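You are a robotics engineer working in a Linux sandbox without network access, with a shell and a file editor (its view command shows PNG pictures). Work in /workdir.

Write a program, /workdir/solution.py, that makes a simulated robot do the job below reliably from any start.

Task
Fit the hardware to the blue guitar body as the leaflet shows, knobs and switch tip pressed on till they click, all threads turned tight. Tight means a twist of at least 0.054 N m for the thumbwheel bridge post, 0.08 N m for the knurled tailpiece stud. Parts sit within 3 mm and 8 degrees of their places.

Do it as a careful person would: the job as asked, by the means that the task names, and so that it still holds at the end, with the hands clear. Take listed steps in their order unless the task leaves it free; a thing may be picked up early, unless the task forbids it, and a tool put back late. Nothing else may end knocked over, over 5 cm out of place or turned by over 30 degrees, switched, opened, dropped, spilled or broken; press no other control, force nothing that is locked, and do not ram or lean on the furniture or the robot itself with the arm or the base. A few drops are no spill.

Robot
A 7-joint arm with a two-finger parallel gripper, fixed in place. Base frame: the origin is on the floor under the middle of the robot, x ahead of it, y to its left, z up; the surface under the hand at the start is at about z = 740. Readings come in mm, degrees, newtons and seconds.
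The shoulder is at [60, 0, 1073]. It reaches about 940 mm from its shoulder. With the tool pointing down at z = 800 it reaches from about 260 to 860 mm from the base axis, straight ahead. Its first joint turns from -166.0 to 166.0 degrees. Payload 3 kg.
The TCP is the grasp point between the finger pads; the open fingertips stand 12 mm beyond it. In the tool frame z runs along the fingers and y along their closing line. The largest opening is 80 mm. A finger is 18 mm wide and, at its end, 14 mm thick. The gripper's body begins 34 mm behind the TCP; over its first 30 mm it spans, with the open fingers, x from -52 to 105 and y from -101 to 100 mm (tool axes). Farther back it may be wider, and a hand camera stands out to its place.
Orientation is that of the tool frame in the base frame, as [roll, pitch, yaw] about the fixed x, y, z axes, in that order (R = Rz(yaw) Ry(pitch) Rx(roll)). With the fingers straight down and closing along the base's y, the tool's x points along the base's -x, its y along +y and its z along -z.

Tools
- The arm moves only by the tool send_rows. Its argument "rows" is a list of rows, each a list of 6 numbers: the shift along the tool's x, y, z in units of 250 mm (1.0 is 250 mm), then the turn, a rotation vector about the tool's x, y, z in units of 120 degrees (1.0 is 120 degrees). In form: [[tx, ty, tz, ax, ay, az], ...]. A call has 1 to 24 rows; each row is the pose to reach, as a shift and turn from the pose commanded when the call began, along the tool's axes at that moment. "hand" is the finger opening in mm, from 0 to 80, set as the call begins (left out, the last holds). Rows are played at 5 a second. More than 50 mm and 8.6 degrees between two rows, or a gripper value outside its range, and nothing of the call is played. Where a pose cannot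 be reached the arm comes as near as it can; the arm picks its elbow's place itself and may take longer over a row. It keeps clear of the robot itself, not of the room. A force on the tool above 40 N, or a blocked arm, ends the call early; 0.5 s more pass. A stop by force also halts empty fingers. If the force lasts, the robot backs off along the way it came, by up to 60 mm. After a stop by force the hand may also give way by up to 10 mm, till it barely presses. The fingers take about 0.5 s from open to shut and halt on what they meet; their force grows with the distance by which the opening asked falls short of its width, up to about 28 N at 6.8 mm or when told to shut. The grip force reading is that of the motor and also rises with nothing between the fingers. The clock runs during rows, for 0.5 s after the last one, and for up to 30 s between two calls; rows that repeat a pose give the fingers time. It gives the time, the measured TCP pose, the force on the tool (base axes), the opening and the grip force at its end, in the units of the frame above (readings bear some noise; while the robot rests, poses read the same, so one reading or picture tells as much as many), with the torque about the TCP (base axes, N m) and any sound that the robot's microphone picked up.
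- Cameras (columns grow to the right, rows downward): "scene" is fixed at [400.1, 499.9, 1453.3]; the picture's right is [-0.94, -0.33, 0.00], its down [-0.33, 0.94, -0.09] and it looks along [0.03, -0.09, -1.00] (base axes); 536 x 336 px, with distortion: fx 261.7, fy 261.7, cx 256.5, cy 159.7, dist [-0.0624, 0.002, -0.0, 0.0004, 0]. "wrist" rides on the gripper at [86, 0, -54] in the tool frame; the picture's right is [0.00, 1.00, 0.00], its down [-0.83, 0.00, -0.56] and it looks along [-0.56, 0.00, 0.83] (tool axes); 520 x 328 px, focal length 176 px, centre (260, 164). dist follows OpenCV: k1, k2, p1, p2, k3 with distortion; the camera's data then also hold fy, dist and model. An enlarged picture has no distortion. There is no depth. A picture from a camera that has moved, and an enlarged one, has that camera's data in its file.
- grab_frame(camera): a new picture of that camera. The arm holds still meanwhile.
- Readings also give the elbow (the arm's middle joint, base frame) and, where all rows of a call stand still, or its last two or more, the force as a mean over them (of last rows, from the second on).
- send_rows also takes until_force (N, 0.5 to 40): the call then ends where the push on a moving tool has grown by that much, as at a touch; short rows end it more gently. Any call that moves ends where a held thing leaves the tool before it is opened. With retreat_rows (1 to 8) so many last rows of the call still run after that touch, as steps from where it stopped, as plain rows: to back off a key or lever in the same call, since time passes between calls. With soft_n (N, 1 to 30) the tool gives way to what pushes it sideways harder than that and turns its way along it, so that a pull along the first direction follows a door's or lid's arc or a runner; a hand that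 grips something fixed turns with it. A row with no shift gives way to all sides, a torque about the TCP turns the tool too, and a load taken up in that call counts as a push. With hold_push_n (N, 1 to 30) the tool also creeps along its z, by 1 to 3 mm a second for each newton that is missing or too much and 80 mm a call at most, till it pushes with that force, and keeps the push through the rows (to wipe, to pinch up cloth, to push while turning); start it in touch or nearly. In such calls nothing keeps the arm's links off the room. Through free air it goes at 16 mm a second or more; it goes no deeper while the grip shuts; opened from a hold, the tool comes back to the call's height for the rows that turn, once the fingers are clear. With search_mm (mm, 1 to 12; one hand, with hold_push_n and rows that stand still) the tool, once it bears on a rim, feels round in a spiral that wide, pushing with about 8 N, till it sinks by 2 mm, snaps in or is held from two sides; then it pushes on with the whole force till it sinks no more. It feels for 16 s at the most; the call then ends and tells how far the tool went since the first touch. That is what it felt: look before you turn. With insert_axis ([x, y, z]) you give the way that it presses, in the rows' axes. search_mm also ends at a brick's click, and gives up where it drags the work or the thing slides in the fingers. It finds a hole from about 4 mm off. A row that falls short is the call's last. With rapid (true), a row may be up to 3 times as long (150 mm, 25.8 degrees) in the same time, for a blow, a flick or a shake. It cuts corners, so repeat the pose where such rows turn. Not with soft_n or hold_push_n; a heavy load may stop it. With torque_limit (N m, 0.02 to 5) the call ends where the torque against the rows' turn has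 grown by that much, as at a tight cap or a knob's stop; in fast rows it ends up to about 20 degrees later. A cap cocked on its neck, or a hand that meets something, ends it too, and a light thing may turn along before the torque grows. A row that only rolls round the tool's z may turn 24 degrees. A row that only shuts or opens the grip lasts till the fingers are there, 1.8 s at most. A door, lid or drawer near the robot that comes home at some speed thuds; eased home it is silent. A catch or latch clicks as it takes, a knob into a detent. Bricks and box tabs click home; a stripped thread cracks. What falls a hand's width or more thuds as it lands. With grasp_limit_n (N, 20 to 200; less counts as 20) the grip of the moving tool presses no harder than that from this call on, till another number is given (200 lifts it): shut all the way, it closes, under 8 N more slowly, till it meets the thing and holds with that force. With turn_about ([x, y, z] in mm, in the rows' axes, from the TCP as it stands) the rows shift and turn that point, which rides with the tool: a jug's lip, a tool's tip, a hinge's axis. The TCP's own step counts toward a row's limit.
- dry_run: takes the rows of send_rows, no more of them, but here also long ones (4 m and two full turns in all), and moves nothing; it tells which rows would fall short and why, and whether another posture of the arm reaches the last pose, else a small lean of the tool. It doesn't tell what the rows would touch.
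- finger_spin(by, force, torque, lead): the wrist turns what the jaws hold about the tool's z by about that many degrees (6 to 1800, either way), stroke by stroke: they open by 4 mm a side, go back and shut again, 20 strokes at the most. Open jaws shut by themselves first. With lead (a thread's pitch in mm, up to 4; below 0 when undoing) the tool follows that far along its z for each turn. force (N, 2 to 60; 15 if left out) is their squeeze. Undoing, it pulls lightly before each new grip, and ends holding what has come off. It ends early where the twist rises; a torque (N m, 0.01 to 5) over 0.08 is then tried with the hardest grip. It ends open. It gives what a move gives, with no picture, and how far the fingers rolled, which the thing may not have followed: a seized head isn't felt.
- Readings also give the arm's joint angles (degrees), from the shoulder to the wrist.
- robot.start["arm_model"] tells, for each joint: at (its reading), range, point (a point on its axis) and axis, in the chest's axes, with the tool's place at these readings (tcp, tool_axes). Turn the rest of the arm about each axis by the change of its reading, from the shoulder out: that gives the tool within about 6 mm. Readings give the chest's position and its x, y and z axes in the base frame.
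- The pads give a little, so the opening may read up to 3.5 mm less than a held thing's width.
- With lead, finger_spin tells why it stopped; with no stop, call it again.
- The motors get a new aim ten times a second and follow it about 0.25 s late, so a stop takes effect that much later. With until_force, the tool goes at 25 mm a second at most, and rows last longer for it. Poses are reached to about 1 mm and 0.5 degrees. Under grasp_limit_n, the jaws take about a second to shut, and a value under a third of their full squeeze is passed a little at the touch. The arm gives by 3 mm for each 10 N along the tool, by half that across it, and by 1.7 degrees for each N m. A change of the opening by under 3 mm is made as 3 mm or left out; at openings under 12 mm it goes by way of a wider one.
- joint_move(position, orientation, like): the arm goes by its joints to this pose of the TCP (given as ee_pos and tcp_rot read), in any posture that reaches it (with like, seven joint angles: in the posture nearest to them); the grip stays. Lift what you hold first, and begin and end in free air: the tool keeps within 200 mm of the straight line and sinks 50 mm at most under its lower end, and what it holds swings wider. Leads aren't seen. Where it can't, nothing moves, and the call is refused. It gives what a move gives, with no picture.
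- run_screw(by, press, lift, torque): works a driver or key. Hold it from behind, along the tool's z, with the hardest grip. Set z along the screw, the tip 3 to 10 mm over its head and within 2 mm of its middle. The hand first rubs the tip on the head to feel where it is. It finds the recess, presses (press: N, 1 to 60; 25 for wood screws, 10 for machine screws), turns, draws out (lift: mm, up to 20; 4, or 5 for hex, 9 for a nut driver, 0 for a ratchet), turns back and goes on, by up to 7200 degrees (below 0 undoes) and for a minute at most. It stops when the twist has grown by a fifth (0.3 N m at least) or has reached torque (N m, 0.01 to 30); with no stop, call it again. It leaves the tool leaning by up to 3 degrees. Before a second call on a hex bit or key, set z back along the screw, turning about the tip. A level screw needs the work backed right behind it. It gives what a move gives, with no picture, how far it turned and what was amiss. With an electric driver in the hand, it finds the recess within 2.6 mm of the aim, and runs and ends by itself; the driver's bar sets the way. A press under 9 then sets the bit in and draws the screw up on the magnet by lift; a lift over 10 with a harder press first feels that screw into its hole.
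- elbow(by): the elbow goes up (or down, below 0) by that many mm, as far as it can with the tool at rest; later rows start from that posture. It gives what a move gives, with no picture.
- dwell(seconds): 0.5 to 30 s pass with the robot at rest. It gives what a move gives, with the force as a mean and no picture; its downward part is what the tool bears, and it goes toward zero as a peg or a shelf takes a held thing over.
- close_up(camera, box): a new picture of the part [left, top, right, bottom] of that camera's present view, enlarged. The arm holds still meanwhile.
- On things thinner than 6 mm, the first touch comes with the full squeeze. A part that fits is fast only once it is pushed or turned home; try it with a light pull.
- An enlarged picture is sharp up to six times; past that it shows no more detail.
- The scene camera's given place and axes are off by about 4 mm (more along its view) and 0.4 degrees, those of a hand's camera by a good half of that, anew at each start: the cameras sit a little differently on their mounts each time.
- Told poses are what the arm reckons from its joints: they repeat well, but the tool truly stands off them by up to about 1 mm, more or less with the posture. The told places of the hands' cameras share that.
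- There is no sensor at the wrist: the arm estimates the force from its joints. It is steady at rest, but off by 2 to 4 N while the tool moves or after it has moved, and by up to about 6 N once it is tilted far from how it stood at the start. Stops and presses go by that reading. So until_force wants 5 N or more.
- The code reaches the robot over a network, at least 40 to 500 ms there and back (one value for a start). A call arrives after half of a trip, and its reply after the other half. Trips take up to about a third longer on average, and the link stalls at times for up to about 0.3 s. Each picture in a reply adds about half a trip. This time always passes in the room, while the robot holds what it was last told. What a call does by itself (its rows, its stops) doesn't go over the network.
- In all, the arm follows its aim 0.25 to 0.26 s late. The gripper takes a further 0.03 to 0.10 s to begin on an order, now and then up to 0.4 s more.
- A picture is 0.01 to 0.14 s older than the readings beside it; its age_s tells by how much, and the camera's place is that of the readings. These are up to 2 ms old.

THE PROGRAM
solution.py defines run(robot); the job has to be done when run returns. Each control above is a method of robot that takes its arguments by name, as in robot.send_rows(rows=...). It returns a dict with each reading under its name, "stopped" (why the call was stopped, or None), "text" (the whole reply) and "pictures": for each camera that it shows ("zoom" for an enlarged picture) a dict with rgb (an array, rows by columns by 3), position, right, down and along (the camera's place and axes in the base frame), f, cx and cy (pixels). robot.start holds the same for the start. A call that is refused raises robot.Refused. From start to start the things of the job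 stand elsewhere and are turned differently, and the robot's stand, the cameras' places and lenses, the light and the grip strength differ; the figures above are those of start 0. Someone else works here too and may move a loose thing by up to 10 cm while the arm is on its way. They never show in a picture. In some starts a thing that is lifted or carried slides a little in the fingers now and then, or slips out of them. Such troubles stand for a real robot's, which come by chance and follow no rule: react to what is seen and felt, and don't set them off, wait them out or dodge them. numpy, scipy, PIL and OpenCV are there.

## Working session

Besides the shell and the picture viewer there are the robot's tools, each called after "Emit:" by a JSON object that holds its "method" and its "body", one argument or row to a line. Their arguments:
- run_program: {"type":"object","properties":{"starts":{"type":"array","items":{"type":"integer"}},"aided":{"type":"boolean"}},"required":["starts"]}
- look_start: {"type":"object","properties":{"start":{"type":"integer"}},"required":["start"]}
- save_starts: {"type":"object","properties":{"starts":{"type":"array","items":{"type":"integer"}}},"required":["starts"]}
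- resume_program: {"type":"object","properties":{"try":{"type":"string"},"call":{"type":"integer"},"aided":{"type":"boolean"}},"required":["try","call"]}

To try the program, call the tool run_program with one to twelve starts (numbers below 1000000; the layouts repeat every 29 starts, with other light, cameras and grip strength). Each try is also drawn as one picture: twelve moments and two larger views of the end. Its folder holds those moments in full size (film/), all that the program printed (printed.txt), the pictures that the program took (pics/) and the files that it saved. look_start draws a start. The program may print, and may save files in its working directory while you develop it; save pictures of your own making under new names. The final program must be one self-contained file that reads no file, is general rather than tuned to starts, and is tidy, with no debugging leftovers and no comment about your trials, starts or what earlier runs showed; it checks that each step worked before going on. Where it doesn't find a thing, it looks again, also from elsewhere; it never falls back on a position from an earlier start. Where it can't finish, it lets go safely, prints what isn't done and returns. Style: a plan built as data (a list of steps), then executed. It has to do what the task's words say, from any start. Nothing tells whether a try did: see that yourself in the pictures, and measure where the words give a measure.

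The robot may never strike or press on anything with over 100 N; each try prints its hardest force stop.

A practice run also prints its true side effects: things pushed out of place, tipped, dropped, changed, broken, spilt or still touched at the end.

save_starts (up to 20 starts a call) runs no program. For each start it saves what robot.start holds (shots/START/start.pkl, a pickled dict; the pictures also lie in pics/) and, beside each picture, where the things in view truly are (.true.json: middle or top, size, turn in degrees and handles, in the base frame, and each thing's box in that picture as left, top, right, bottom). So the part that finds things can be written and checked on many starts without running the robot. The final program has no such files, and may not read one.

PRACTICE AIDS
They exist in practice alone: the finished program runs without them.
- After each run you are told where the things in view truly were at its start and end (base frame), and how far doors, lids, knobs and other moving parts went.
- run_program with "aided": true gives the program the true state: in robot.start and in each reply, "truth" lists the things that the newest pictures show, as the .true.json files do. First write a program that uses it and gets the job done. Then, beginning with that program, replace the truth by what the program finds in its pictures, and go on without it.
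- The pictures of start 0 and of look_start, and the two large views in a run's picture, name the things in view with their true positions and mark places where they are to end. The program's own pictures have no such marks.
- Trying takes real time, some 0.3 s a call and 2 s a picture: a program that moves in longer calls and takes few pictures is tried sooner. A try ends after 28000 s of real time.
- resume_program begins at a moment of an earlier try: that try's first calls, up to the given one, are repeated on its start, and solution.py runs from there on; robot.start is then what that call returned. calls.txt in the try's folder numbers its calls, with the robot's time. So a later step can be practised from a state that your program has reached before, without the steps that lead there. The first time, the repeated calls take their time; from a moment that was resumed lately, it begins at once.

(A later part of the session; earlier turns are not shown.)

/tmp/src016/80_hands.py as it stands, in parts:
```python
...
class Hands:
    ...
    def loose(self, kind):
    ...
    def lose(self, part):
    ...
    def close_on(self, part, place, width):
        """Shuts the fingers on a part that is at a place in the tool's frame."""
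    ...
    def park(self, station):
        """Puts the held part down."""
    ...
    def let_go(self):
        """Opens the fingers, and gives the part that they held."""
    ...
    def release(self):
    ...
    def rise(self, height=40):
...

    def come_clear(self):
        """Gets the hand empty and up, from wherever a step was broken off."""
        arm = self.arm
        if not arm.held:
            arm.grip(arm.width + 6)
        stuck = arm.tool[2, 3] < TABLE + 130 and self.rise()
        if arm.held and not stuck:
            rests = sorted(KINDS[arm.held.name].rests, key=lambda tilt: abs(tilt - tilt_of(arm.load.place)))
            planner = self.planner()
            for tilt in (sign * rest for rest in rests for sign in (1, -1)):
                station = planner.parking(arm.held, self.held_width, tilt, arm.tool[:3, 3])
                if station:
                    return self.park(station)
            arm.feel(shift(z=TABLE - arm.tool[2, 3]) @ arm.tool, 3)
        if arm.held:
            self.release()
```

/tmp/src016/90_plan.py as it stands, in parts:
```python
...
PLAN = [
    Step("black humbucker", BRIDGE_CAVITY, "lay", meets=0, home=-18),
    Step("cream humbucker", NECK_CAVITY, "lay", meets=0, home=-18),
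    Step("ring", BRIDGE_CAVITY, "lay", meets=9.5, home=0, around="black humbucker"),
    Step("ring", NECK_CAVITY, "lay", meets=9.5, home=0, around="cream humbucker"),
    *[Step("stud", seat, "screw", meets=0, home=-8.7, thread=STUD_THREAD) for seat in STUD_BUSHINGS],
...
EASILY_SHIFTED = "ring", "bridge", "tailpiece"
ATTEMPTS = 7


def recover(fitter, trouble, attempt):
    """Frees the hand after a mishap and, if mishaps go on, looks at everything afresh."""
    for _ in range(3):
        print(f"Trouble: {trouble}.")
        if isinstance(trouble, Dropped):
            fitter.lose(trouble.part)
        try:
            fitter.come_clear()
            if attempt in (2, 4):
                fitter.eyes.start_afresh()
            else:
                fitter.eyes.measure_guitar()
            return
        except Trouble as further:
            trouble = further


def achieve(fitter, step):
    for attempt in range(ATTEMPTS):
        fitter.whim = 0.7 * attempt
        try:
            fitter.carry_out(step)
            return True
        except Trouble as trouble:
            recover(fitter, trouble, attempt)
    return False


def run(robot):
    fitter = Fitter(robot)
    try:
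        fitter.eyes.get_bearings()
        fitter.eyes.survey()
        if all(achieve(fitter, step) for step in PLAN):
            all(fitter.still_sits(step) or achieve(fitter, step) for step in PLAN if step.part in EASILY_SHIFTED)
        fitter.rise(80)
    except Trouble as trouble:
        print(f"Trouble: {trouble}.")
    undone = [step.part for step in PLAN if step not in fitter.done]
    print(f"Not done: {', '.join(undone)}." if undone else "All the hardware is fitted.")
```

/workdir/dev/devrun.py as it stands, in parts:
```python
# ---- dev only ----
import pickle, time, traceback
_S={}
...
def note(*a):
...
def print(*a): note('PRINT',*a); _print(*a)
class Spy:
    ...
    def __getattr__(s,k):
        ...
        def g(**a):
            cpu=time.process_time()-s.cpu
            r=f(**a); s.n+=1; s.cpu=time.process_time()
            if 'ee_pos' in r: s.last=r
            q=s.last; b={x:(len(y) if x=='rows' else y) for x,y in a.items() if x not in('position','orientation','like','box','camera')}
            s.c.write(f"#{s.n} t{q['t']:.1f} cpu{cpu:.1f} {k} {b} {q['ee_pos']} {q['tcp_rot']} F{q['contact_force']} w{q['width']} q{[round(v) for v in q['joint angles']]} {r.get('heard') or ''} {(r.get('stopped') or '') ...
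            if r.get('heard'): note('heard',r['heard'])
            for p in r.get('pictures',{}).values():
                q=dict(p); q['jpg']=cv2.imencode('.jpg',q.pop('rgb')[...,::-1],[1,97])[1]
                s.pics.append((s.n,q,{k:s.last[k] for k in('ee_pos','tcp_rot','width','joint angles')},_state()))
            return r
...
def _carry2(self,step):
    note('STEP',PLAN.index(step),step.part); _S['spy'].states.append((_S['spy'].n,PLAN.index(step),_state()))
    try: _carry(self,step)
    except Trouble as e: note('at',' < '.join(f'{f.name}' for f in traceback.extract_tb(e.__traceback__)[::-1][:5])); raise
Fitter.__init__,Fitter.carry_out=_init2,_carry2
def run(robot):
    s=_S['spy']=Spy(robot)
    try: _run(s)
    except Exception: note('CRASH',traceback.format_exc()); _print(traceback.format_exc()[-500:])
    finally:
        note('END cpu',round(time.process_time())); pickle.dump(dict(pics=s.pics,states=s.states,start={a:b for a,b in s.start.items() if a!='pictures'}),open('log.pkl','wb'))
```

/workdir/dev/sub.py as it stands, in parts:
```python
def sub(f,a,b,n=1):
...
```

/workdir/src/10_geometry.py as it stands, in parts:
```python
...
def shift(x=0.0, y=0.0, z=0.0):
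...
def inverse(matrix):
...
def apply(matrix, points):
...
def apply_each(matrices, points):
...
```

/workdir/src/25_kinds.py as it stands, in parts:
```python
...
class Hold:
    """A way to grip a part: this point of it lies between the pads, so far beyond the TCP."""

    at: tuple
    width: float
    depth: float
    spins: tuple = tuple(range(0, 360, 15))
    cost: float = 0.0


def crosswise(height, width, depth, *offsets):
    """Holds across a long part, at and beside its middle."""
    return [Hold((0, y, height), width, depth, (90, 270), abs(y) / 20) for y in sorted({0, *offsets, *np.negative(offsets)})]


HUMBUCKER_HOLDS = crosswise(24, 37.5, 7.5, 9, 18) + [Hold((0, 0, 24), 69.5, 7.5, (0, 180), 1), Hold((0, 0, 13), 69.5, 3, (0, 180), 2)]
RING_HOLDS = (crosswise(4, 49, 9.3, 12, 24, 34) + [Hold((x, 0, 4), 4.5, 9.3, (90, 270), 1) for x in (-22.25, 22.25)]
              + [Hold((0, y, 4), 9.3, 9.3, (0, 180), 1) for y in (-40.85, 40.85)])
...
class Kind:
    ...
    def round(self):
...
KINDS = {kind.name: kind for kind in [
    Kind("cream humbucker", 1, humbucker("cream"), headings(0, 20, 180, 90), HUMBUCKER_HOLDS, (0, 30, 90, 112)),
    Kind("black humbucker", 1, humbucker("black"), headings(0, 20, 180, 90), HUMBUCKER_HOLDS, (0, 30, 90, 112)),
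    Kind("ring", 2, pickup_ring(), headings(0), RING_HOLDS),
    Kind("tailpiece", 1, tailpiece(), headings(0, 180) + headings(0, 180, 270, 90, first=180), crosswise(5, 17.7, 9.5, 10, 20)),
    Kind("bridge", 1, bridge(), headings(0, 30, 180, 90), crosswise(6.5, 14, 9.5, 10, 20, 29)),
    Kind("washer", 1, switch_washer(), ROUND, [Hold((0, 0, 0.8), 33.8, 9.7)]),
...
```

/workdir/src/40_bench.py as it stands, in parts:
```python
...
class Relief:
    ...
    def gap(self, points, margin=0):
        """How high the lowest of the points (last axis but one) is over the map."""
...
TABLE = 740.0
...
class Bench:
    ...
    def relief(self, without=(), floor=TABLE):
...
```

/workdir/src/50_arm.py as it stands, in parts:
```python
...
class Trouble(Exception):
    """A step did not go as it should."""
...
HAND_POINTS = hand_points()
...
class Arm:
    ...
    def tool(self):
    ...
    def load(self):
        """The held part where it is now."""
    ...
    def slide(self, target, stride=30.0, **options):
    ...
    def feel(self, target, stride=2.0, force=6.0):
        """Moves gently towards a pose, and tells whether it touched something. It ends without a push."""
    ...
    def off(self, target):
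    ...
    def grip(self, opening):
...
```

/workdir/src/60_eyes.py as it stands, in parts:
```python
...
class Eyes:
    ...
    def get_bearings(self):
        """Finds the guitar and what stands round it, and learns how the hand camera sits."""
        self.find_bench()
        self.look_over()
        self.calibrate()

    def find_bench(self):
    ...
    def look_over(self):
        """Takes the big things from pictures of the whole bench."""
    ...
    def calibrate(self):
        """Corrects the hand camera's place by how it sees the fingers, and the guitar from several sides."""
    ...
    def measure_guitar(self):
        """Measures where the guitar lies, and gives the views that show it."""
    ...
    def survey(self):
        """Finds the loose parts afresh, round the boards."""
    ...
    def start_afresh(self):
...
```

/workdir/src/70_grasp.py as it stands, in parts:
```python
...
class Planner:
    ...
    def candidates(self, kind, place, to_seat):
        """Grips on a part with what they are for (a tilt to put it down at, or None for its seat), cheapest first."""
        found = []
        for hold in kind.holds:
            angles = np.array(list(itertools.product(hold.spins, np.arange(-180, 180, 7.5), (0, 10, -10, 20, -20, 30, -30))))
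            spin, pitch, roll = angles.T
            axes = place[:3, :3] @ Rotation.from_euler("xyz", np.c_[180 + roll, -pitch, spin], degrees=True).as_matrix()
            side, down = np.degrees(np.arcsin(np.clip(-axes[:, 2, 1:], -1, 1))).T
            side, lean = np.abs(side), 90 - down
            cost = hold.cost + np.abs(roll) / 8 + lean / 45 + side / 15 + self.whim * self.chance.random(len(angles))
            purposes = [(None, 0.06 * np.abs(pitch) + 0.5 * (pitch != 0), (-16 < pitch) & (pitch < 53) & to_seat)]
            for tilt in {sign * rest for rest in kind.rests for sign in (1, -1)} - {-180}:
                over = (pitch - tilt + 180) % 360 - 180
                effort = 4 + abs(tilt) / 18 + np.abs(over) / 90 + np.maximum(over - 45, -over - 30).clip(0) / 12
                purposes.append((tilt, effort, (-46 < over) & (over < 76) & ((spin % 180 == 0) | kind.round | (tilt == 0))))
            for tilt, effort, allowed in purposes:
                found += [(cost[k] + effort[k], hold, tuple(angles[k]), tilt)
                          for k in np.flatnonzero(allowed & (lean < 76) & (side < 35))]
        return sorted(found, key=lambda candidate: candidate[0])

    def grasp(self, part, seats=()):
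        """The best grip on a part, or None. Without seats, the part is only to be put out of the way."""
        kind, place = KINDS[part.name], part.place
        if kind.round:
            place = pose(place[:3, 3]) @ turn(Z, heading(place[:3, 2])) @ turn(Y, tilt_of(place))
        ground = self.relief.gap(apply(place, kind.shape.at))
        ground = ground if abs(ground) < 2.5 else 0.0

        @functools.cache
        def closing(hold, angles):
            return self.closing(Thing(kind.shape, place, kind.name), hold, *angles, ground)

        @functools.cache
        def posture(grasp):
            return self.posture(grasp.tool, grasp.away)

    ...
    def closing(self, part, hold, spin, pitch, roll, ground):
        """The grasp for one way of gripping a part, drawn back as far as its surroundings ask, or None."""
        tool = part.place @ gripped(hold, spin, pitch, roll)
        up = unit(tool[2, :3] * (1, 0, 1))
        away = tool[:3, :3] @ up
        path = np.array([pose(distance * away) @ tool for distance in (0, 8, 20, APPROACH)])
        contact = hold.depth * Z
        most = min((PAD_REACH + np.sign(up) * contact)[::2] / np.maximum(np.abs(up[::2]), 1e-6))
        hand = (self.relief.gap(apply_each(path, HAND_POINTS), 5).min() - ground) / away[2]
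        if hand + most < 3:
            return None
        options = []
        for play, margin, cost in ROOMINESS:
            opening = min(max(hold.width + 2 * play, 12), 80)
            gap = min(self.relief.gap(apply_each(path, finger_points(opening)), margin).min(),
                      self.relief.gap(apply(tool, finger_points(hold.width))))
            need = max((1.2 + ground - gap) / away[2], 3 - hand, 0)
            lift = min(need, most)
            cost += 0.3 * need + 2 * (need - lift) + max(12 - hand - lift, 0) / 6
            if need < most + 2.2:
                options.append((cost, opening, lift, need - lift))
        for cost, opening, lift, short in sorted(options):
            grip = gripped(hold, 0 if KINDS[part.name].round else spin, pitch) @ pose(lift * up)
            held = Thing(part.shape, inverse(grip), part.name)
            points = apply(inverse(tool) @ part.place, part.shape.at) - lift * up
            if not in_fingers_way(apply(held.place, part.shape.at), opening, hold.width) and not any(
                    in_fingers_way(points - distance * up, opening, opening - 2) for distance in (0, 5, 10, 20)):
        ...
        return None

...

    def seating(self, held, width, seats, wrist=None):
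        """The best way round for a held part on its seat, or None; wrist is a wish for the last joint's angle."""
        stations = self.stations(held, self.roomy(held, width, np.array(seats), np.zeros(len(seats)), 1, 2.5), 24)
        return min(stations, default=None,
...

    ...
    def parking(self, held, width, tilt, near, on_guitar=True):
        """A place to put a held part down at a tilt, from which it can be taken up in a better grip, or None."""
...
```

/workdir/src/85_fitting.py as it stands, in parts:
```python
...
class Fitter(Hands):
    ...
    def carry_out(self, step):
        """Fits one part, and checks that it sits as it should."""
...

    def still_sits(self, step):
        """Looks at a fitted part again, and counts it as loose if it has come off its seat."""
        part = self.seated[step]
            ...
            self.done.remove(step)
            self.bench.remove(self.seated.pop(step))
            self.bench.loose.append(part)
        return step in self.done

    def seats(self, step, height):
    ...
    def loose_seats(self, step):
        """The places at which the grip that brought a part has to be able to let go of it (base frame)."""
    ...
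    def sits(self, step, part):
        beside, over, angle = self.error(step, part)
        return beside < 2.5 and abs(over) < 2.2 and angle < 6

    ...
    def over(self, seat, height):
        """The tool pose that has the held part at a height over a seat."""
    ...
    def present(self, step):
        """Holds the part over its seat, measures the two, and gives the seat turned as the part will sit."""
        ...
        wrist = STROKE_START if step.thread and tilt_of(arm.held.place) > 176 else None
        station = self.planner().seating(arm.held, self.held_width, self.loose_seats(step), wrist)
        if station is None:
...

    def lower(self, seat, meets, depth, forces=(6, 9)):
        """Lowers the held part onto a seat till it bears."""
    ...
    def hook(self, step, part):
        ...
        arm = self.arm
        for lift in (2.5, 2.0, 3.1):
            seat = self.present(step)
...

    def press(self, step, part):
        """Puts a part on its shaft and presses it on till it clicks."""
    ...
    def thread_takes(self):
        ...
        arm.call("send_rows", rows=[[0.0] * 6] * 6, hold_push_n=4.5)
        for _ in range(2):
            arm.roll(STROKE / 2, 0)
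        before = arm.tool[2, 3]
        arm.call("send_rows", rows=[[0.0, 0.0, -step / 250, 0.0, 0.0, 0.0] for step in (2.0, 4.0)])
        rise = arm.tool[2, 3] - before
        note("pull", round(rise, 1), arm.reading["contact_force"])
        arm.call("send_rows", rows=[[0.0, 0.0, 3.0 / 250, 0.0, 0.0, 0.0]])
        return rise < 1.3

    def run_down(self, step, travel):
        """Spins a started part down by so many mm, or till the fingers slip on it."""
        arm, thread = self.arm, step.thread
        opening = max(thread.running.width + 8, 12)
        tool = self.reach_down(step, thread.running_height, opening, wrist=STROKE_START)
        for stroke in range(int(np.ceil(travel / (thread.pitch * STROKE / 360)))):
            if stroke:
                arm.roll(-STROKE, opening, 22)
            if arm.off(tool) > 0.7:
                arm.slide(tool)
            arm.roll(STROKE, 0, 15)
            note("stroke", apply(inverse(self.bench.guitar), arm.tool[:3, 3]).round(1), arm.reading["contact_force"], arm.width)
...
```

```bash
cd /workdir && cat > /tmp/e4.py <<'EOF'
exec(open('/workdir/dev/sub.py').read())
sub(25,'''    cost: float = 0.0

''','''    cost: float = 0.0
    final: bool = True

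''')
sub(25,'''"""A way to grip a part: this point of it lies between the pads, so far beyond the TCP."""''','''"""A way to grip a part: this point of it lies between the pads, so far beyond the TCP. A final one suits the seat."""''')
sub(25,'''def crosswise(height, width, depth, *offsets):
    """Holds across a long part, at and beside its middle."""
    return [Hold((0, y, height), width, depth, (90, 270), abs(y) / 20) for y in sorted({0, *offsets, *np.negative(offsets)})]
''','''def crosswise(height, width, depth, offsets, steady=40):
    """Holds across a long part, at and beside its middle. Those within the steady distance are final."""
    return [Hold((0, y, height), width, depth, (90, 270), abs(y) / 20, abs(y) <= steady)
            for y in sorted({0, *offsets, *np.negative(offsets)})]
''')
sub(25,'crosswise(24, 37.5, 7.5, 9, 18)','crosswise(24, 37.5, 7.5, (9, 18))')
sub(25,'crosswise(4, 49, 9.3, 12, 24, 34)','crosswise(4, 49, 9.3, (12, 24, 34))')
sub(25,'crosswise(5, 17.7, 9.5, 10, 20)','crosswise(5, 17.7, 9.5, (5, 10, 20), 5)')
sub(25,'crosswise(6.5, 14, 9.5, 10, 20, 29)','crosswise(6.5, 14, 9.5, (10, 20, 29), 10)')
sub(70,'(pitch < 53) & to_seat)]','(pitch < 53) & to_seat & hold.final)]')
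sub(70,'''        ground = self.relief.gap(apply(place, kind.shape.at))
        ground = ground if abs(ground) < 2.5 else 0.0
''','''        afloat = self.relief.gap(apply(place, kind.shape.at))
        afloat = afloat if abs(afloat) < 2.5 else 0.0
        ground = np.clip(afloat / 2, -0.7, 0.7)
        place = shift(z=ground - afloat) @ place
''')
sub(70,'''        hand = (self.relief.gap(apply_each(path, HAND_POINTS), 5)''','''        most -= hold.width / 2 * abs(np.sin(np.radians(roll)))
        hand = (self.relief.gap(apply_each(path, HAND_POINTS), 5)''')
sub(70,'need = max((1.2 + ground - gap) / away[2], 3 - hand, 0)\n            lift = min(need, most)\n            cost += 0.3 * need +','need = max((1.4 + ground - gap) / away[2], 3 - hand, min(most, 0))\n            lift = min(need, most)\n            cost += 0.3 * abs(need) +')
sub(70,'''    def seating(self, held, width, seats, wrist=None):''','''    def seating(self, held, width, seats, slack=2.5, wrist=None):''')
sub(70,'np.zeros(len(seats)), 1, 2.5), 24)','np.zeros(len(seats)), 1, slack), 24)')
sub(85,'self.loose_seats(step), wrist)','self.loose_seats(step), 5, wrist)')
sub(85,'return beside < 2.5 and abs(over) < 2.2 and angle < 6','return beside < 2.5 and -2.2 < over < 2.8 and angle < 6')
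s=open('/workdir/src/85_fitting.py').read()
a=s.index('        for lift in (2.5, 2.0, 3.1):'); b=s.index('    def press(self')
s=s[:a]+'''        for _ in range(2):
            seat = self.present(step)
            behind = shift(-20, 0, -seat[2, 3]) @ seat
            arm.slide(self.over(behind, step.meets + 10), 10)
            self.lower(behind, 2, 0)
            part = self.let_go()
            x, y, _ = (inverse(self.bench.guitar) @ part.place)[:3, 3]
            self.close_on(part, inverse(arm.tool) @ self.bench.guitar @ shift(x, y), self.held_width)
            for lift in (3.0, 3.6, 2.4, 4.2):
                arm.slide(self.over(behind, lift), 3)
                target = self.over(shift(0.5) @ seat, lift)
                for force in (6, 8):
                    if not arm.feel(target, 1.5, force) or arm.off(target) < 2:
                        return self.release()
                note("hook short", arm.off(target))
            arm.slide(self.over(behind, lift), 4)
            self.rise(30)
        raise Trouble(f"the {step.part} does not slide onto its studs")

'''+s[b:]
open('/workdir/src/85_fitting.py','w').write(s)
s=open('/workdir/src/80_hands.py').read()
a=s.index('    def come_clear(self')
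s=s[:a]+'''    def come_clear(self, on_the_spot=False):
        """Gets the hand empty and up, from wherever a step was broken off."""
        arm = self.arm
        if not arm.held:
            arm.grip(arm.width + 6)
        stuck = arm.tool[2, 3] < TABLE + 130 and self.rise()
        if arm.held and not stuck:
            station = None if on_the_spot else self.resting_place()
            if station:
                return self.park(station)
            arm.feel(shift(z=TABLE - arm.tool[2, 3]) @ arm.tool, 3)
        if arm.held:
            self.release()

    def resting_place(self):
        """A place near by where the held part can be put down without turning it far, or None."""
        arm, planner = self.arm, self.planner()
        pitch = np.degrees(np.arctan2(arm.held.place[0, 2], -arm.held.place[2, 2]))
        tilts = {sign * rest for rest in KINDS[arm.held.name].rests for sign in (1, -1)}
        for tilt in sorted(tilts, key=lambda tilt: abs((pitch - tilt + 170) % 360 - 180))[:3]:
            station = planner.parking(arm.held, self.held_width, tilt, arm.tool[:3, 3])
            if station:
                return station
        return None
'''
open('/workdir/src/80_hands.py','w').write(s)
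s=open('/workdir/src/90_plan.py').read()
a=s.index('def recover(')
s=s[:a]+'''def recover(fitter, trouble, attempt):
    """Frees the hand after a mishap and, if mishaps go on, looks at everything afresh."""
    for effort in range(4):
        print(f"Trouble: {trouble}.")
        if isinstance(trouble, Dropped):
            fitter.lose(trouble.part)
        try:
            fitter.come_clear(on_the_spot=effort > 1)
            return fitter.eyes.start_afresh() if attempt in (2, 4) else fitter.eyes.measure_guitar()
        except MISHAPS as further:
            trouble = further


def achieve(fitter, step):
    """Carries out a step, trying again after mishaps, and tells whether it is done."""
    for attempt in range(ATTEMPTS):
        fitter.whim = 0.7 * attempt
        try:
            fitter.carry_out(step)
            return True
        except MISHAPS as trouble:
            recover(fitter, trouble, attempt)
    return False


def recheck(fitter, step):
    """Fits a part again if later work has shifted it."""
    with contextlib.suppress(*MISHAPS):
        fitter.check_again(step)
    return step in fitter.done or achieve(fitter, step)


def run(robot):
    fitter = Fitter(robot)
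    try:
        fitter.eyes.get_bearings()
        if all(achieve(fitter, step) for step in PLAN):
            all(recheck(fitter, step) for step in PLAN if step.part in EASILY_SHIFTED)
    except MISHAPS as trouble:
        print(f"Trouble: {trouble}.")
    with contextlib.suppress(*MISHAPS):
        if fitter.arm.held:
            fitter.come_clear(on_the_spot=True)
        fitter.rise(80)
    undone = [step.part for step in PLAN if step not in fitter.done]
    print(f"Not done: {', '.join(undone)}." if undone else "All the hardware is fitted.")
'''
s=s.replace('ATTEMPTS = 7\n','ATTEMPTS = 7\nMISHAPS = Trouble, ArithmeticError, LookupError, ValueError, cv2.error\n')
open('/workdir/src/90_plan.py','w').write(s)
sub(85,'''    def still_sits(self, step):''','''    def check_again(self, step):''')
sub(85,'''            self.bench.loose.append(part)
        return step in self.done
''','''            self.bench.loose.append(part)
''')
sub(60,'''        """Finds the guitar and what stands round it, and learns how the hand camera sits."""
        self.find_bench()
        self.look_over()
        self.calibrate()
''','''        """Finds the guitar and what stands round it, learns how the hand camera sits, and finds the parts."""
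        self.find_bench()
        self.look_over()
        self.calibrate()
        self.survey()
''')
s=open('/workdir/dev/devrun.py').read()
s=s.replace("            r=f(**a); s.n+=1;","            try: r=f(**a)\n            except s.Refused as e: note('REFUSED',k,str(e)[:60],[round(v) for v in s.last['joint angles']],np.round(a.get('like',[]))); raise\n            s.n+=1;")
s=s.replace("note('STEP',PLAN.index(step),step.part)","note('STEP',PLAN.index(step),step.part,'rss',resource.getrusage(0).ru_maxrss//1024)").replace("import pickle, time,","import resource, pickle, time,")
s=s.replace("except Trouble as e: note('at',","except Exception as e: note('at' if isinstance(e,Trouble) else 'CRASH '+traceback.format_exc()[-600:],")
s=s.replace("note('END cpu',round(time.process_time()))","note('END cpu',round(time.process_time()),'rss',resource.getrusage(0).ru_maxrss//1024)")
open('/workdir/dev/devrun.py','w').write(s)
EOF
python /tmp/e4.py; export OMP_NUM_THREADS=1; sh dev/build.sh; (python dev/t_grasp.py 0 1 2 3 5 6 8 > /tmp/g1.txt 2>&1 & python dev/t_grasp.py 9 10 13 15 16 18 19 > /tmp/g2.txt 2>&1; wait); cat /tmp/g1.txt /tmp/g2.txt | cut -c1-230
```

```text
2504 solution.py
start 0 16
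  bridge    |T0 r755 c4.2 w14/23 p30 s0 phi30 0.5s ->z9 |T0 r704 c0.0 w14/28 p0 s0 phi0 0.1s
  total 5 s
start 1 16
  total 13 s
start 2 16
  total 11 s
start 3 16
  tailpiec  |T165 r704 NONE 0.0s
  total 4 s
start 5 16
  total 8 s
start 6 16
  total 4 s
start 8 16
  total 7 s
start 9 16
  black kn  |T85 r426 c0.4 w25/39 p33 s-0 phi-53 3.3s ->z9 |T22 r462 c0.0 w25/39 p-22 s0 phi0 0.5s
  total 9 s
start 10 16
  bridge    |T34 r611 c0.7 w14/28 p5 s-3 phi0 4.8s ->z9 |T0 r601 c0.0 w14/28 p0 s0 phi0 0.1s
  tailpiec  |T13 r702 c3.8 w18/23 p20 s1 phi7 0.6s
  total 9 s
start 13 16
  stud      |T180 r453 c0.9 w15/29 p-15 s-0 phi165 3.8s ->z44 |T120 r506 c0.0 w15/29 p-7 s-0 phi112 4.0s ->z44 |T90 r506 c0.4 w15/29 p-37 s0 phi53 3.3s
  post      |T120 r742 c3.3 w17/22 p-15 s-0 phi105 2.6s ->z44 |T62 r618 c0.1 w4/18 p-32 s0 phi30 1.5s
  bridge    |T0 r586 c3.8 w14/19 p0 s-0 phi0 0.2s
  total 20 s
start 15 16
  stud      |T180 r442 c0.6 w15/29 p-8 s0 phi172 5.1s ->z44 |T120 r600 c0.0 w15/29 p0 s-0 phi120 1.9s ->z44 |T90 r600 c0.4 w15/29 p-37 s0 phi53 0.5s
  tailpiec  |T0 r639 c2.0 w18/27 p23 s-0 phi22 1.6s ->z9 |T0 r611 c0.0 w18/32 p0 s0 phi0 0.1s
  total 14 s
start 16 16
  total 9 s
start 18 16
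  total 8 s
start 19 16
  post      |T120 r564 c0.2 w17/31 p23 s-0 phi142 1.6s ->z45 |T120 r552 c0.0 w17/31 p-15 s-0 phi105 3.0s ->z44 |T62 r669 c0.0 w4/18 p-24 s0 phi38 1.6s
  total 11 s
```

```bash
cd /workdir && grep -E "tailpiece" runs/016_start3/notes.txt | cut -c1-140; python - <<'EOF'
import pickle
R,_=pickle.load(open('/tmp/loc3.pkl','rb'))
print([(t['name'],round(t['tilt']),g and [round(x,2) for x in g[2:]]) for t,g in R if t['name'] in('tail','bridge')])
EOF
```

```text
#66 p20 t93 found tailpiece [105 697 755] 17 1.25
#453 p95 t762 found tailpiece [105 697 754] 16 1.21
#785 p131 t1555 STEP 9 tailpiece
#793 p133 t1568 inspect tailpiece ([105.7 697.8 755] 17 [0.78 0.6 1.33])
#793 p133 t1568 pick tailpiece 17 w 17.7 31.7 cost 0 tool [0.16 0.08 -0.98] held [0 0 -1] [0 -0 14.5] park None
#831 p139 t1632 confirm tailpiece [-0.9 0.5 0.6] [0 0.8 0.4] 407 666
#1107 p195 t2101 confirm tailpiece [-1 0.6 1] [0.1 0.1 0.3] 375 677
[('tail', 18, [np.float64(0.74), np.float64(0.43), np.float64(0.62)]), ('bridge', 18, [np.float64(0.65), np.float64(0.6), np.float64(1.13)])]
```

Emit:
{"method": "run_program", "body": {
  "starts": [1,2,13,15,16,18,19,9]
}}

```text
start 1: the program ran to its end; ended at 1840 s after 1053 calls; force stops 0; side effects: none; picture: runs/017_start1/film.png
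truly, at the start (base frame, mm): blue guitar body middle [385.0, 444.0, 771.0], turned -45.0 degrees; cream humbucker middle [567.0, 215.0, 763.0], turned -45.0 degrees; pickup ring middle [648.0, 317.0, 752.0], turned -54.0 degrees; black humbucker middle [730.0, 205.0, 760.0], turned 155.0 degrees; pickup ring middle [571.0, 75.0, 749.0], turned 83.0 degrees; guitar bridge middle [170.0, 622.0, 755.0], turned 42.0 degrees; gold tailpiece middle [233.0, 713.0, 763.0], turned 32.0 degrees; switch washer middle [520.0, 159.0, 758.0], turned -45.0 degrees; thumbwheel bridge post middle [151.0, 596.0, 761.0], turned -124.0 degrees; knurled tailpiece stud middle [121.0, 747.0, 761.0], turned 18.0 degrees; thumbwheel bridge post middle [131.0, 797.0, 747.0], turned -104.0 degrees; knurled tailpiece stud middle [184.0, 800.0, 761.0], turned 68.0 degrees; gold volume knob middle [32.0, 655.0, 756.0], turned -58.0 degrees; black tone knob middle [71.0, 620.0, 756.0], turned -60.0 degrees; gold volume knob middle [94.0, 675.0, 756.0], turned -48.0 degrees; black tone knob middle [119.0, 541.0, 747.0], turned -47.0 degrees
truly, at the end (base frame, mm): blue guitar body middle [384.0, 444.0, 771.0], turned -45.0 degrees; cream humbucker middle [448.0, 383.0, 780.0], turned -45.0 degrees; pickup ring middle [383.0, 449.0, 787.0], turned -45.0 degrees; black humbucker middle [382.0, 449.0, 780.0], turned 135.0 degrees; pickup ring middle [448.0, 383.0, 787.0], turned 135.0 degrees; guitar bridge middle [352.0, 479.0, 795.0], turned -45.0 degrees; gold tailpiece middle [317.0, 512.0, 792.0], turned -44.0 degrees; switch washer middle [549.0, 414.0, 785.0], turned -30.0 degrees; thumbwheel bridge post middle [377.0, 506.0, 789.0], turned -80.0 degrees; knurled tailpiece stud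 middle [346.0, 542.0, 787.0], turned -105.0 degrees; thumbwheel bridge post middle [325.0, 453.0, 789.0], turned -81.0 degrees; knurled tailpiece stud middle [289.0, 484.0, 787.0], turned 67.0 degrees; switch tip middle [549.0, 413.0, 803.0], turned 5.0 degrees; bridge parts board middle [164.0, 699.0, 748.0], turned -48.0 degrees; hardware leaflet middle [689.0, 645.0, 873.0], turned -49.0 degrees; guitar slide box middle [2.0, 844.0, 755.0], turned 45.0 degrees
All the hardware is fitted.

start 2: the program ran to its end; ended at 2346 s after 1299 calls; force stops 0; side effects: none; picture: runs/017_start2/film.png
truly, at the start (base frame, mm): blue guitar body middle [424.0, 406.0, 771.0], turned -42.0 degrees; cream humbucker middle [558.0, 137.0, 763.0], turned -44.0 degrees; pickup ring middle [638.0, 220.0, 752.0], turned -44.0 degrees; black humbucker middle [661.0, 75.0, 762.0], turned -55.0 degrees; pickup ring middle [757.0, 184.0, 750.0], turned -140.0 degrees; guitar bridge middle [169.0, 642.0, 760.0], turned 84.0 degrees; gold tailpiece middle [213.0, 758.0, 754.0], turned -31.0 degrees; switch washer middle [512.0, 80.0, 758.0], turned -44.0 degrees; thumbwheel bridge post middle [21.0, 593.0, 761.0], turned -1.0 degrees; knurled tailpiece stud middle [201.0, 523.0, 752.0], turned -34.0 degrees; thumbwheel bridge post middle [265.0, 640.0, 761.0], turned -106.0 degrees; knurled tailpiece stud middle [-6.0, 563.0, 752.0], turned 41.0 degrees; gold volume knob middle [41.0, 557.0, 756.0], turned -45.0 degrees; black tone knob middle [113.0, 460.0, 752.0], turned 51.0 degrees; gold volume knob middle [74.0, 590.0, 756.0], turned -45.0 degrees; black tone knob middle [114.0, 707.0, 752.0], turned 100.0 degrees
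truly, at the end (base frame, mm): blue guitar body middle [423.0, 406.0, 771.0], turned -41.0 degrees; cream humbucker middle [491.0, 350.0, 780.0], turned -42.0 degrees; pickup ring middle [421.0, 411.0, 787.0], turned -41.0 degrees; black humbucker middle [421.0, 411.0, 780.0], turned -41.0 degrees; pickup ring middle [491.0, 349.0, 787.0], turned -41.0 degrees; guitar bridge middle [389.0, 440.0, 795.0], turned -41.0 degrees; gold tailpiece middle [352.0, 470.0, 792.0], turned -41.0 degrees; switch washer middle [589.0, 385.0, 785.0], turned -19.0 degrees; thumbwheel bridge post middle [413.0, 467.0, 789.0], turned 80.0 degrees; knurled tailpiece stud middle [325.0, 440.0, 787.0], turned 78.0 degrees; thumbwheel bridge post middle [364.0, 412.0, 789.0], turned 95.0 degrees; knurled tailpiece stud middle [379.0, 502.0, 787.0], turned 63.0 degrees; gold volume knob middle [290.0, 358.0, 793.0], turned -75.0 degrees; black tone knob middle [239.0, 408.0, 793.0], turned -13.0 degrees; gold volume knob middle [336.0, 376.0, 793.0], turned -84.0 degrees; black tone knob middle [281.0, 424.0, 793.0], turned 47.0 degrees
Trouble: the bridge could not be got into a good grip.
Trouble: the bridge slipped out of the fingers.
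The bridge is not where it was.
All the hardware is fitted.

start 13: the program ran to its end; ended at 1758 s after 1109 calls; force stops 1, the hardest at 40 N; side effects: none; picture: runs/017_start13/film.png
truly, at the start (base frame, mm): blue guitar body middle [337.0, 354.0, 771.0], turned -43.0 degrees; cream humbucker middle [549.0, -52.0, 760.0], turned 136.0 degrees; pickup ring middle [532.0, 153.0, 752.0], turned 125.0 degrees; black humbucker middle [606.0, 23.0, 763.0], turned 21.0 degrees; pickup ring middle [653.0, 195.0, 752.0], turned -65.0 degrees; guitar bridge middle [148.0, 568.0, 755.0], turned -142.0 degrees; gold tailpiece middle [144.0, 709.0, 755.0], turned -45.0 degrees; switch washer middle [479.0, 43.0, 758.0], turned -46.0 degrees; thumbwheel bridge post middle [200.0, 664.0, 761.0], turned -118.0 degrees; knurled tailpiece stud middle [64.0, 503.0, 761.0], turned -1.0 degrees; thumbwheel bridge post middle [203.0, 715.0, 747.0], turned 22.0 degrees; knurled tailpiece stud middle [116.0, 438.0, 752.0], turned 169.0 degrees; gold volume knob middle [-9.0, 535.0, 756.0], turned 0.0 degrees; black tone knob middle [68.0, 658.0, 753.0], turned 63.0 degrees; gold volume knob middle [239.0, 626.0, 756.0], turned 138.0 degrees; black tone knob middle [111.0, 496.0, 756.0], turned -140.0 degrees
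truly, at the end (base frame, mm): blue guitar body middle [336.0, 353.0, 771.0], turned -42.0 degrees; cream humbucker middle [404.0, 295.0, 780.0], turned 138.0 degrees; pickup ring middle [332.0, 359.0, 787.0], turned 138.0 degrees; black humbucker middle [332.0, 359.0, 780.0], turned 138.0 degrees; pickup ring middle [404.0, 295.0, 787.0], turned -42.0 degrees; guitar bridge middle [302.0, 387.0, 795.0], turned 138.0 degrees; gold tailpiece middle [267.0, 420.0, 792.0], turned -42.0 degrees; switch washer middle [502.0, 329.0, 785.0], turned -35.0 degrees; thumbwheel bridge post middle [327.0, 415.0, 789.0], turned 133.0 degrees; knurled tailpiece stud middle [294.0, 450.0, 787.0], turned 5.0 degrees; thumbwheel bridge post middle [277.0, 360.0, 789.0], turned 74.0 degrees; knurled tailpiece stud middle [239.0, 390.0, 787.0], turned -108.0 degrees; gold volume knob middle [202.0, 308.0, 793.0], turned -30.0 degrees; black tone knob middle [152.0, 360.0, 793.0], turned 130.0 degrees; gold volume knob middle [248.0, 326.0, 793.0], turned 126.0 degrees; black tone knob middle [195.0, 374.0, 793.0], turned -153.0 degrees
Trouble: the fingers did not get a proper hold of the ring.
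All the hardware is fitted.

start 15: the program ran to its end; ended at 1951 s after 1103 calls; force stops 0; side effects: none; picture: runs/017_start15/film.png
truly, at the start (base frame, mm): blue guitar body middle [326.0, 359.0, 771.0], turned 136.0 degrees; cream humbucker middle [511.0, 141.0, 761.0], turned 30.0 degrees; pickup ring middle [630.0, 209.0, 752.0], turned 140.0 degrees; black humbucker middle [515.0, -29.0, 763.0], turned 42.0 degrees; pickup ring middle [672.0, 121.0, 753.0], turned -49.0 degrees; guitar bridge middle [159.0, 598.0, 762.0], turned -65.0 degrees; gold tailpiece middle [69.0, 634.0, 755.0], turned -119.0 degrees; switch washer middle [487.0, 48.0, 758.0], turned -49.0 degrees; gold volume knob middle [6.0, 522.0, 756.0], turned -45.0 degrees; black tone knob middle [-37.0, 540.0, 756.0], turned 179.0 degrees; gold volume knob middle [302.0, 734.0, 747.0], turned 17.0 degrees; black tone knob middle [97.0, 490.0, 756.0], turned -25.0 degrees; switch tip middle [632.0, 21.0, 745.0], turned 40.0 degrees; pickup parts board middle [588.0, 96.0, 750.0], turned -49.0 degrees
truly, at the end (base frame, mm): blue guitar body middle [325.0, 358.0, 771.0], turned 136.0 degrees; cream humbucker middle [260.0, 418.0, 780.0], turned -44.0 degrees; pickup ring middle [260.0, 417.0, 787.0], turned 136.0 degrees; black humbucker middle [327.0, 352.0, 780.0], turned 136.0 degrees; pickup ring middle [327.0, 352.0, 787.0], turned -44.0 degrees; guitar bridge middle [359.0, 323.0, 795.0], turned -44.0 degrees; gold tailpiece middle [392.0, 289.0, 792.0], turned 136.0 degrees; switch washer middle [160.0, 386.0, 785.0], turned 38.0 degrees; thumbwheel bridge post middle [332.0, 296.0, 789.0], turned 64.0 degrees; knurled tailpiece stud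 middle [364.0, 260.0, 787.0], turned 100.0 degrees; thumbwheel bridge post middle [384.0, 349.0, 789.0], turned -116.0 degrees; knurled tailpiece stud middle [421.0, 319.0, 787.0], turned -50.0 degrees; gold volume knob middle [460.0, 399.0, 793.0], turned -89.0 degrees; black tone knob middle [466.0, 333.0, 793.0], turned 126.0 degrees; gold volume knob middle [414.0, 383.0, 793.0], turned 0.0 degrees; black tone knob middle [509.0, 346.0, 793.0], turned -67.0 degrees
The gold knob is not where it was.
All the hardware is fitted.

start 16: the program ran to its end; ended at 1884 s after 1074 calls; force stops 1, the hardest at 41 N; side effects: none; picture: runs/017_start16/film.png
truly, at the start (base frame, mm): blue guitar body middle [324.0, -324.0, 771.0], turned -135.0 degrees; cream humbucker middle [104.0, -491.0, 763.0], turned 90.0 degrees; pickup ring middle [166.0, -610.0, 752.0], turned 50.0 degrees; black humbucker middle [14.0, -609.0, 761.0], turned 94.0 degrees; pickup ring middle [117.0, -678.0, 751.0], turned -117.0 degrees; guitar bridge middle [535.0, -124.0, 763.0], turned 23.0 degrees; gold tailpiece middle [630.0, -64.0, 759.0], turned 158.0 degrees; switch washer middle [18.0, -449.0, 758.0], turned -135.0 degrees; thumbwheel bridge post middle [448.0, 1.0, 761.0], turned 55.0 degrees; knurled tailpiece stud middle [623.0, -220.0, 747.0], turned -130.0 degrees; knurled tailpiece stud middle [658.0, -172.0, 752.0], turned 44.0 degrees; gold volume knob middle [486.0, 30.0, 756.0], turned -135.0 degrees; black tone knob middle [416.0, -47.0, 756.0], turned -60.0 degrees; gold volume knob middle [554.0, 25.0, 756.0], turned -13.0 degrees; black tone knob middle [470.0, -77.0, 756.0], turned -73.0 degrees; bridge parts board middle [547.0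, -73.0, 748.0], turned -135.0 degrees
truly, at the end (base frame, mm): blue guitar body middle [323.0, -323.0, 771.0], turned -135.0 degrees; cream humbucker middle [263.0, -389.0, 780.0], turned -135.0 degrees; pickup ring middle [328.0, -322.0, 787.0], turned 45.0 degrees; black humbucker middle [329.0, -322.0, 780.0], turned -135.0 degrees; pickup ring middle [262.0, -389.0, 787.0], turned -135.0 degrees; guitar bridge middle [359.0, -291.0, 795.0], turned 45.0 degrees; gold tailpiece middle [392.0, -257.0, 792.0], turned -135.0 degrees; switch washer middle [292.0, -489.0, 785.0], turned -110.0 degrees; thumbwheel bridge post middle [385.0, -317.0, 789.0], turned 94.0 degrees; knurled tailpiece stud middle [363.0, -228.0, 787.0], turned -24.0 degrees; thumbwheel bridge post middle [332.0, -265.0, 789.0], turned -70.0 degrees; knurled tailpiece stud middle [421.0, -286.0, 787.0], turned -143.0 degrees; gold volume knob middle [283.0, -188.0, 793.0], turned 166.0 degrees; black tone knob middle [349.0, -183.0, 793.0], turned -95.0 degrees; gold volume knob middle [299.0, -235.0, 793.0], turned -67.0 degrees; black tone knob middle [336.0, -140.0, 793.0], turned -159.0 degrees
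Trouble: the stud does not show under the fingers.
The stud is not where it was.
All the hardware is fitted.

start 18: the program ran to its end; ended at 3793 s after 2308 calls; force stops 0; side effects: none; picture: runs/017_start18/film.png
truly, at the start (base frame, mm): blue guitar body middle [499.0, 473.0, 771.0], turned -45.0 degrees; cream humbucker middle [638.0, 215.0, 763.0], turned -45.0 degrees; pickup ring middle [719.0, 296.0, 752.0], turned -45.0 degrees; black humbucker middle [738.0, 151.0, 762.0], turned -148.0 degrees; pickup ring middle [835.0, 264.0, 750.0], turned 151.0 degrees; guitar bridge middle [346.0, 736.0, 755.0], turned 63.0 degrees; gold tailpiece middle [273.0, 787.0, 759.0], turned 145.0 degrees; switch washer middle [591.0, 159.0, 758.0], turned -45.0 degrees; thumbwheel bridge post middle [136.0, 730.0, 752.0], turned 67.0 degrees; knurled tailpiece stud middle [207.0, 691.0, 761.0], turned -15.0 degrees; thumbwheel bridge post middle [80.0, 683.0, 748.0], turned 47.0 degrees; knurled tailpiece stud middle [235.0, 639.0, 761.0], turned -45.0 degrees; gold volume knob middle [211.0, 597.0, 756.0], turned 178.0 degrees; black tone knob middle [156.0, 665.0, 756.0], turned -2.0 degrees; gold volume knob middle [262.0, 668.0, 756.0], turned -116.0 degrees; black tone knob middle [58.0, 638.0, 752.0], turned 105.0 degrees
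truly, at the end (base frame, mm): blue guitar body middle [499.0, 472.0, 771.0], turned -45.0 degrees; cream humbucker middle [565.0, 411.0, 780.0], turned -45.0 degrees; pickup ring middle [496.0, 477.0, 787.0], turned -45.0 degrees; black humbucker middle [496.0, 477.0, 780.0], turned -45.0 degrees; pickup ring middle [565.0, 411.0, 787.0], turned 135.0 degrees; guitar bridge middle [693.0, 208.0, 755.0], turned -180.0 degrees; gold tailpiece middle [273.0, 787.0, 759.0], turned 145.0 degrees; switch washer middle [591.0, 159.0, 758.0], turned -45.0 degrees; thumbwheel bridge post middle [493.0, 534.0, 789.0], turned 170.0 degrees; knurled tailpiece stud middle [404.0, 512.0, 787.0], turned 88.0 degrees; thumbwheel bridge post middle [441.0, 481.0, 789.0], turned 93.0 degrees; knurled tailpiece stud middle [461.0, 571.0, 787.0], turned 108.0 degrees; gold volume knob middle [211.0, 597.0, 756.0], turned 178.0 degrees; gold volume knob middle [262.0, 668.0, 756.0], turned -116.0 degrees; switch tip middle [607.0, 113.0, 757.0], turned 43.0 degrees; hardware leaflet middle [739.0, 679.0, 873.0], turned -43.0 degrees
Trouble: the bridge could not be got into a good grip.
Trouble: the bridge could not be got into a good grip.
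Trouble: the bridge could not be got into a good grip.
Trouble: the bridge could not be got into a good grip.
Trouble: the bridge could not be got into a good grip.
Trouble: the bridge could not be got into a good grip.
Trouble: the bridge could not be got into a good grip.
Not done: bridge, tailpiece, gold knob, gold knob, black knob, black knob, washer, tip.

start 19: the program ran to its end; ended at 1989 s after 1041 calls; force stops 1, the hardest at 40 N; side effects: none; picture: runs/017_start19/film.png
truly, at the start (base frame, mm): blue guitar body middle [391.0, 396.0, 771.0], turned -43.0 degrees; cream humbucker middle [567.0, 144.0, 763.0], turned -45.0 degrees; pickup ring middle [664.0, 248.0, 752.0], turned 125.0 degrees; black humbucker middle [633.0, 73.0, 763.0], turned -133.0 degrees; pickup ring middle [742.0, 182.0, 752.0], turned 166.0 degrees; guitar bridge middle [258.0, 676.0, 758.0], turned 100.0 degrees; gold tailpiece middle [103.0, 474.0, 755.0], turned -46.0 degrees; switch washer middle [520.0, 88.0, 758.0], turned -45.0 degrees; thumbwheel bridge post middle [94.0, 694.0, 749.0], turned 148.0 degrees; knurled tailpiece stud middle [221.0, 614.0, 761.0], turned 110.0 degrees; thumbwheel bridge post middle [196.0, 529.0, 747.0], turned 26.0 degrees; knurled tailpiece stud middle [154.0, 725.0, 761.0], turned -57.0 degrees; gold volume knob middle [6.0, 580.0, 756.0], turned -114.0 degrees; black tone knob middle [148.0, 653.0, 756.0], turned -74.0 degrees; gold volume knob middle [61.0, 624.0, 756.0], turned -78.0 degrees; black tone knob middle [74.0, 524.0, 756.0], turned -54.0 degrees
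truly, at the end (base frame, mm): blue guitar body middle [391.0, 396.0, 771.0], turned -43.0 degrees; cream humbucker middle [457.0, 337.0, 780.0], turned -43.0 degrees; pickup ring middle [457.0, 336.0, 787.0], turned 137.0 degrees; black humbucker middle [388.0, 401.0, 780.0], turned -43.0 degrees; pickup ring middle [388.0, 401.0, 787.0], turned 137.0 degrees; guitar bridge middle [357.0, 430.0, 795.0], turned 137.0 degrees; gold tailpiece middle [322.0, 463.0, 792.0], turned -43.0 degrees; switch washer middle [557.0, 369.0, 785.0], turned -19.0 degrees; thumbwheel bridge post middle [382.0, 457.0, 789.0], turned -86.0 degrees; knurled tailpiece stud middle [294.0, 433.0, 787.0], turned 128.0 degrees; thumbwheel bridge post middle [332.0, 403.0, 789.0], turned 15.0 degrees; knurled tailpiece stud middle [350.0, 493.0, 787.0], turned 131.0 degrees; switch tip middle [557.0, 369.0, 801.0], turned 46.0 degrees; bridge parts board middle [144.0, 617.0, 748.0], turned -45.0 degrees; hardware leaflet middle [691.0, 565.0, 873.0], turned -55.0 degrees; guitar slide box middle [2.0, 773.0, 755.0], turned 45.0 degrees
All the hardware is fitted.

start 9: the program ran to its end; ended at 4068 s after 2445 calls; force stops 0; side effects: none; picture: runs/017_start9/film.png
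truly, at the start (base frame, mm): blue guitar body middle [500.0, 288.0, 771.0], turned -45.0 degrees; cream humbucker middle [622.0, 53.0, 759.0], turned 132.0 degrees; pickup ring middle [761.0, 107.0, 752.0], turned -48.0 degrees; black humbucker middle [709.0, -55.0, 763.0], turned 2.0 degrees; pickup ring middle [826.0, 33.0, 752.0], turned -49.0 degrees; guitar bridge middle [251.0, 500.0, 763.0], turned 123.0 degrees; gold tailpiece middle [258.0, 580.0, 763.0], turned -56.0 degrees; switch washer middle [624.0, -22.0, 758.0], turned -48.0 degrees; thumbwheel bridge post middle [237.0, 612.0, 761.0], turned 99.0 degrees; knurled tailpiece stud middle [176.0, 465.0, 761.0], turned -145.0 degrees; thumbwheel bridge post middle [303.0, 564.0, 761.0], turned -117.0 degrees; knurled tailpiece stud middle [443.0, 574.0, 752.0], turned 178.0 degrees; gold volume knob middle [105.0, 476.0, 756.0], turned -56.0 degrees; black tone knob middle [182.0, 386.0, 752.0], turned -124.0 degrees; gold volume knob middle [221.0, 414.0, 751.0], turned -93.0 degrees; black tone knob middle [134.0, 511.0, 756.0], turned 0.0 degrees
truly, at the end (base frame, mm): blue guitar body middle [500.0, 288.0, 771.0], turned -45.0 degrees; cream humbucker middle [565.0, 227.0, 780.0], turned 135.0 degrees; pickup ring middle [566.0, 227.0, 787.0], turned -45.0 degrees; black humbucker middle [497.0, 293.0, 780.0], turned 135.0 degrees; pickup ring middle [497.0, 293.0, 787.0], turned -45.0 degrees; guitar bridge middle [462.0, 631.0, 746.0], turned 61.0 degrees; gold tailpiece middle [258.0, 580.0, 763.0], turned -56.0 degrees; switch washer middle [624.0, -22.0, 758.0], turned -48.0 degrees; thumbwheel bridge post middle [441.0, 297.0, 789.0], turned -154.0 degrees; knurled tailpiece stud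 middle [462.0, 386.0, 787.0], turned 7.0 degrees; thumbwheel bridge post middle [494.0, 350.0, 789.0], turned 100.0 degrees; knurled tailpiece stud middle [405.0, 328.0, 787.0], turned -15.0 degrees; gold volume knob middle [105.0, 476.0, 756.0], turned -56.0 degrees; black tone knob middle [182.0, 386.0, 752.0], turned -124.0 degrees; gold volume knob middle [221.0, 414.0, 751.0], turned -93.0 degrees; black tone knob middle [134.0, 511.0, 756.0], turned 0.0 degrees
Trouble: the stud does not show under the fingers.
The stud is not where it was.
Trouble: the bridge could not be got into a good grip.
Trouble: the bridge could not be got into a good grip.
Trouble: the bridge could not be got into a good grip.
Trouble: the bridge could not be got into a good grip.
Trouble: the bridge could not be got into a good grip.
Trouble: the bridge could not be got into a good grip.
Trouble: the bridge could not be got into a good grip.
Not done: bridge, tailpiece, gold knob, gold knob, black knob, black knob, washer, tip.
```

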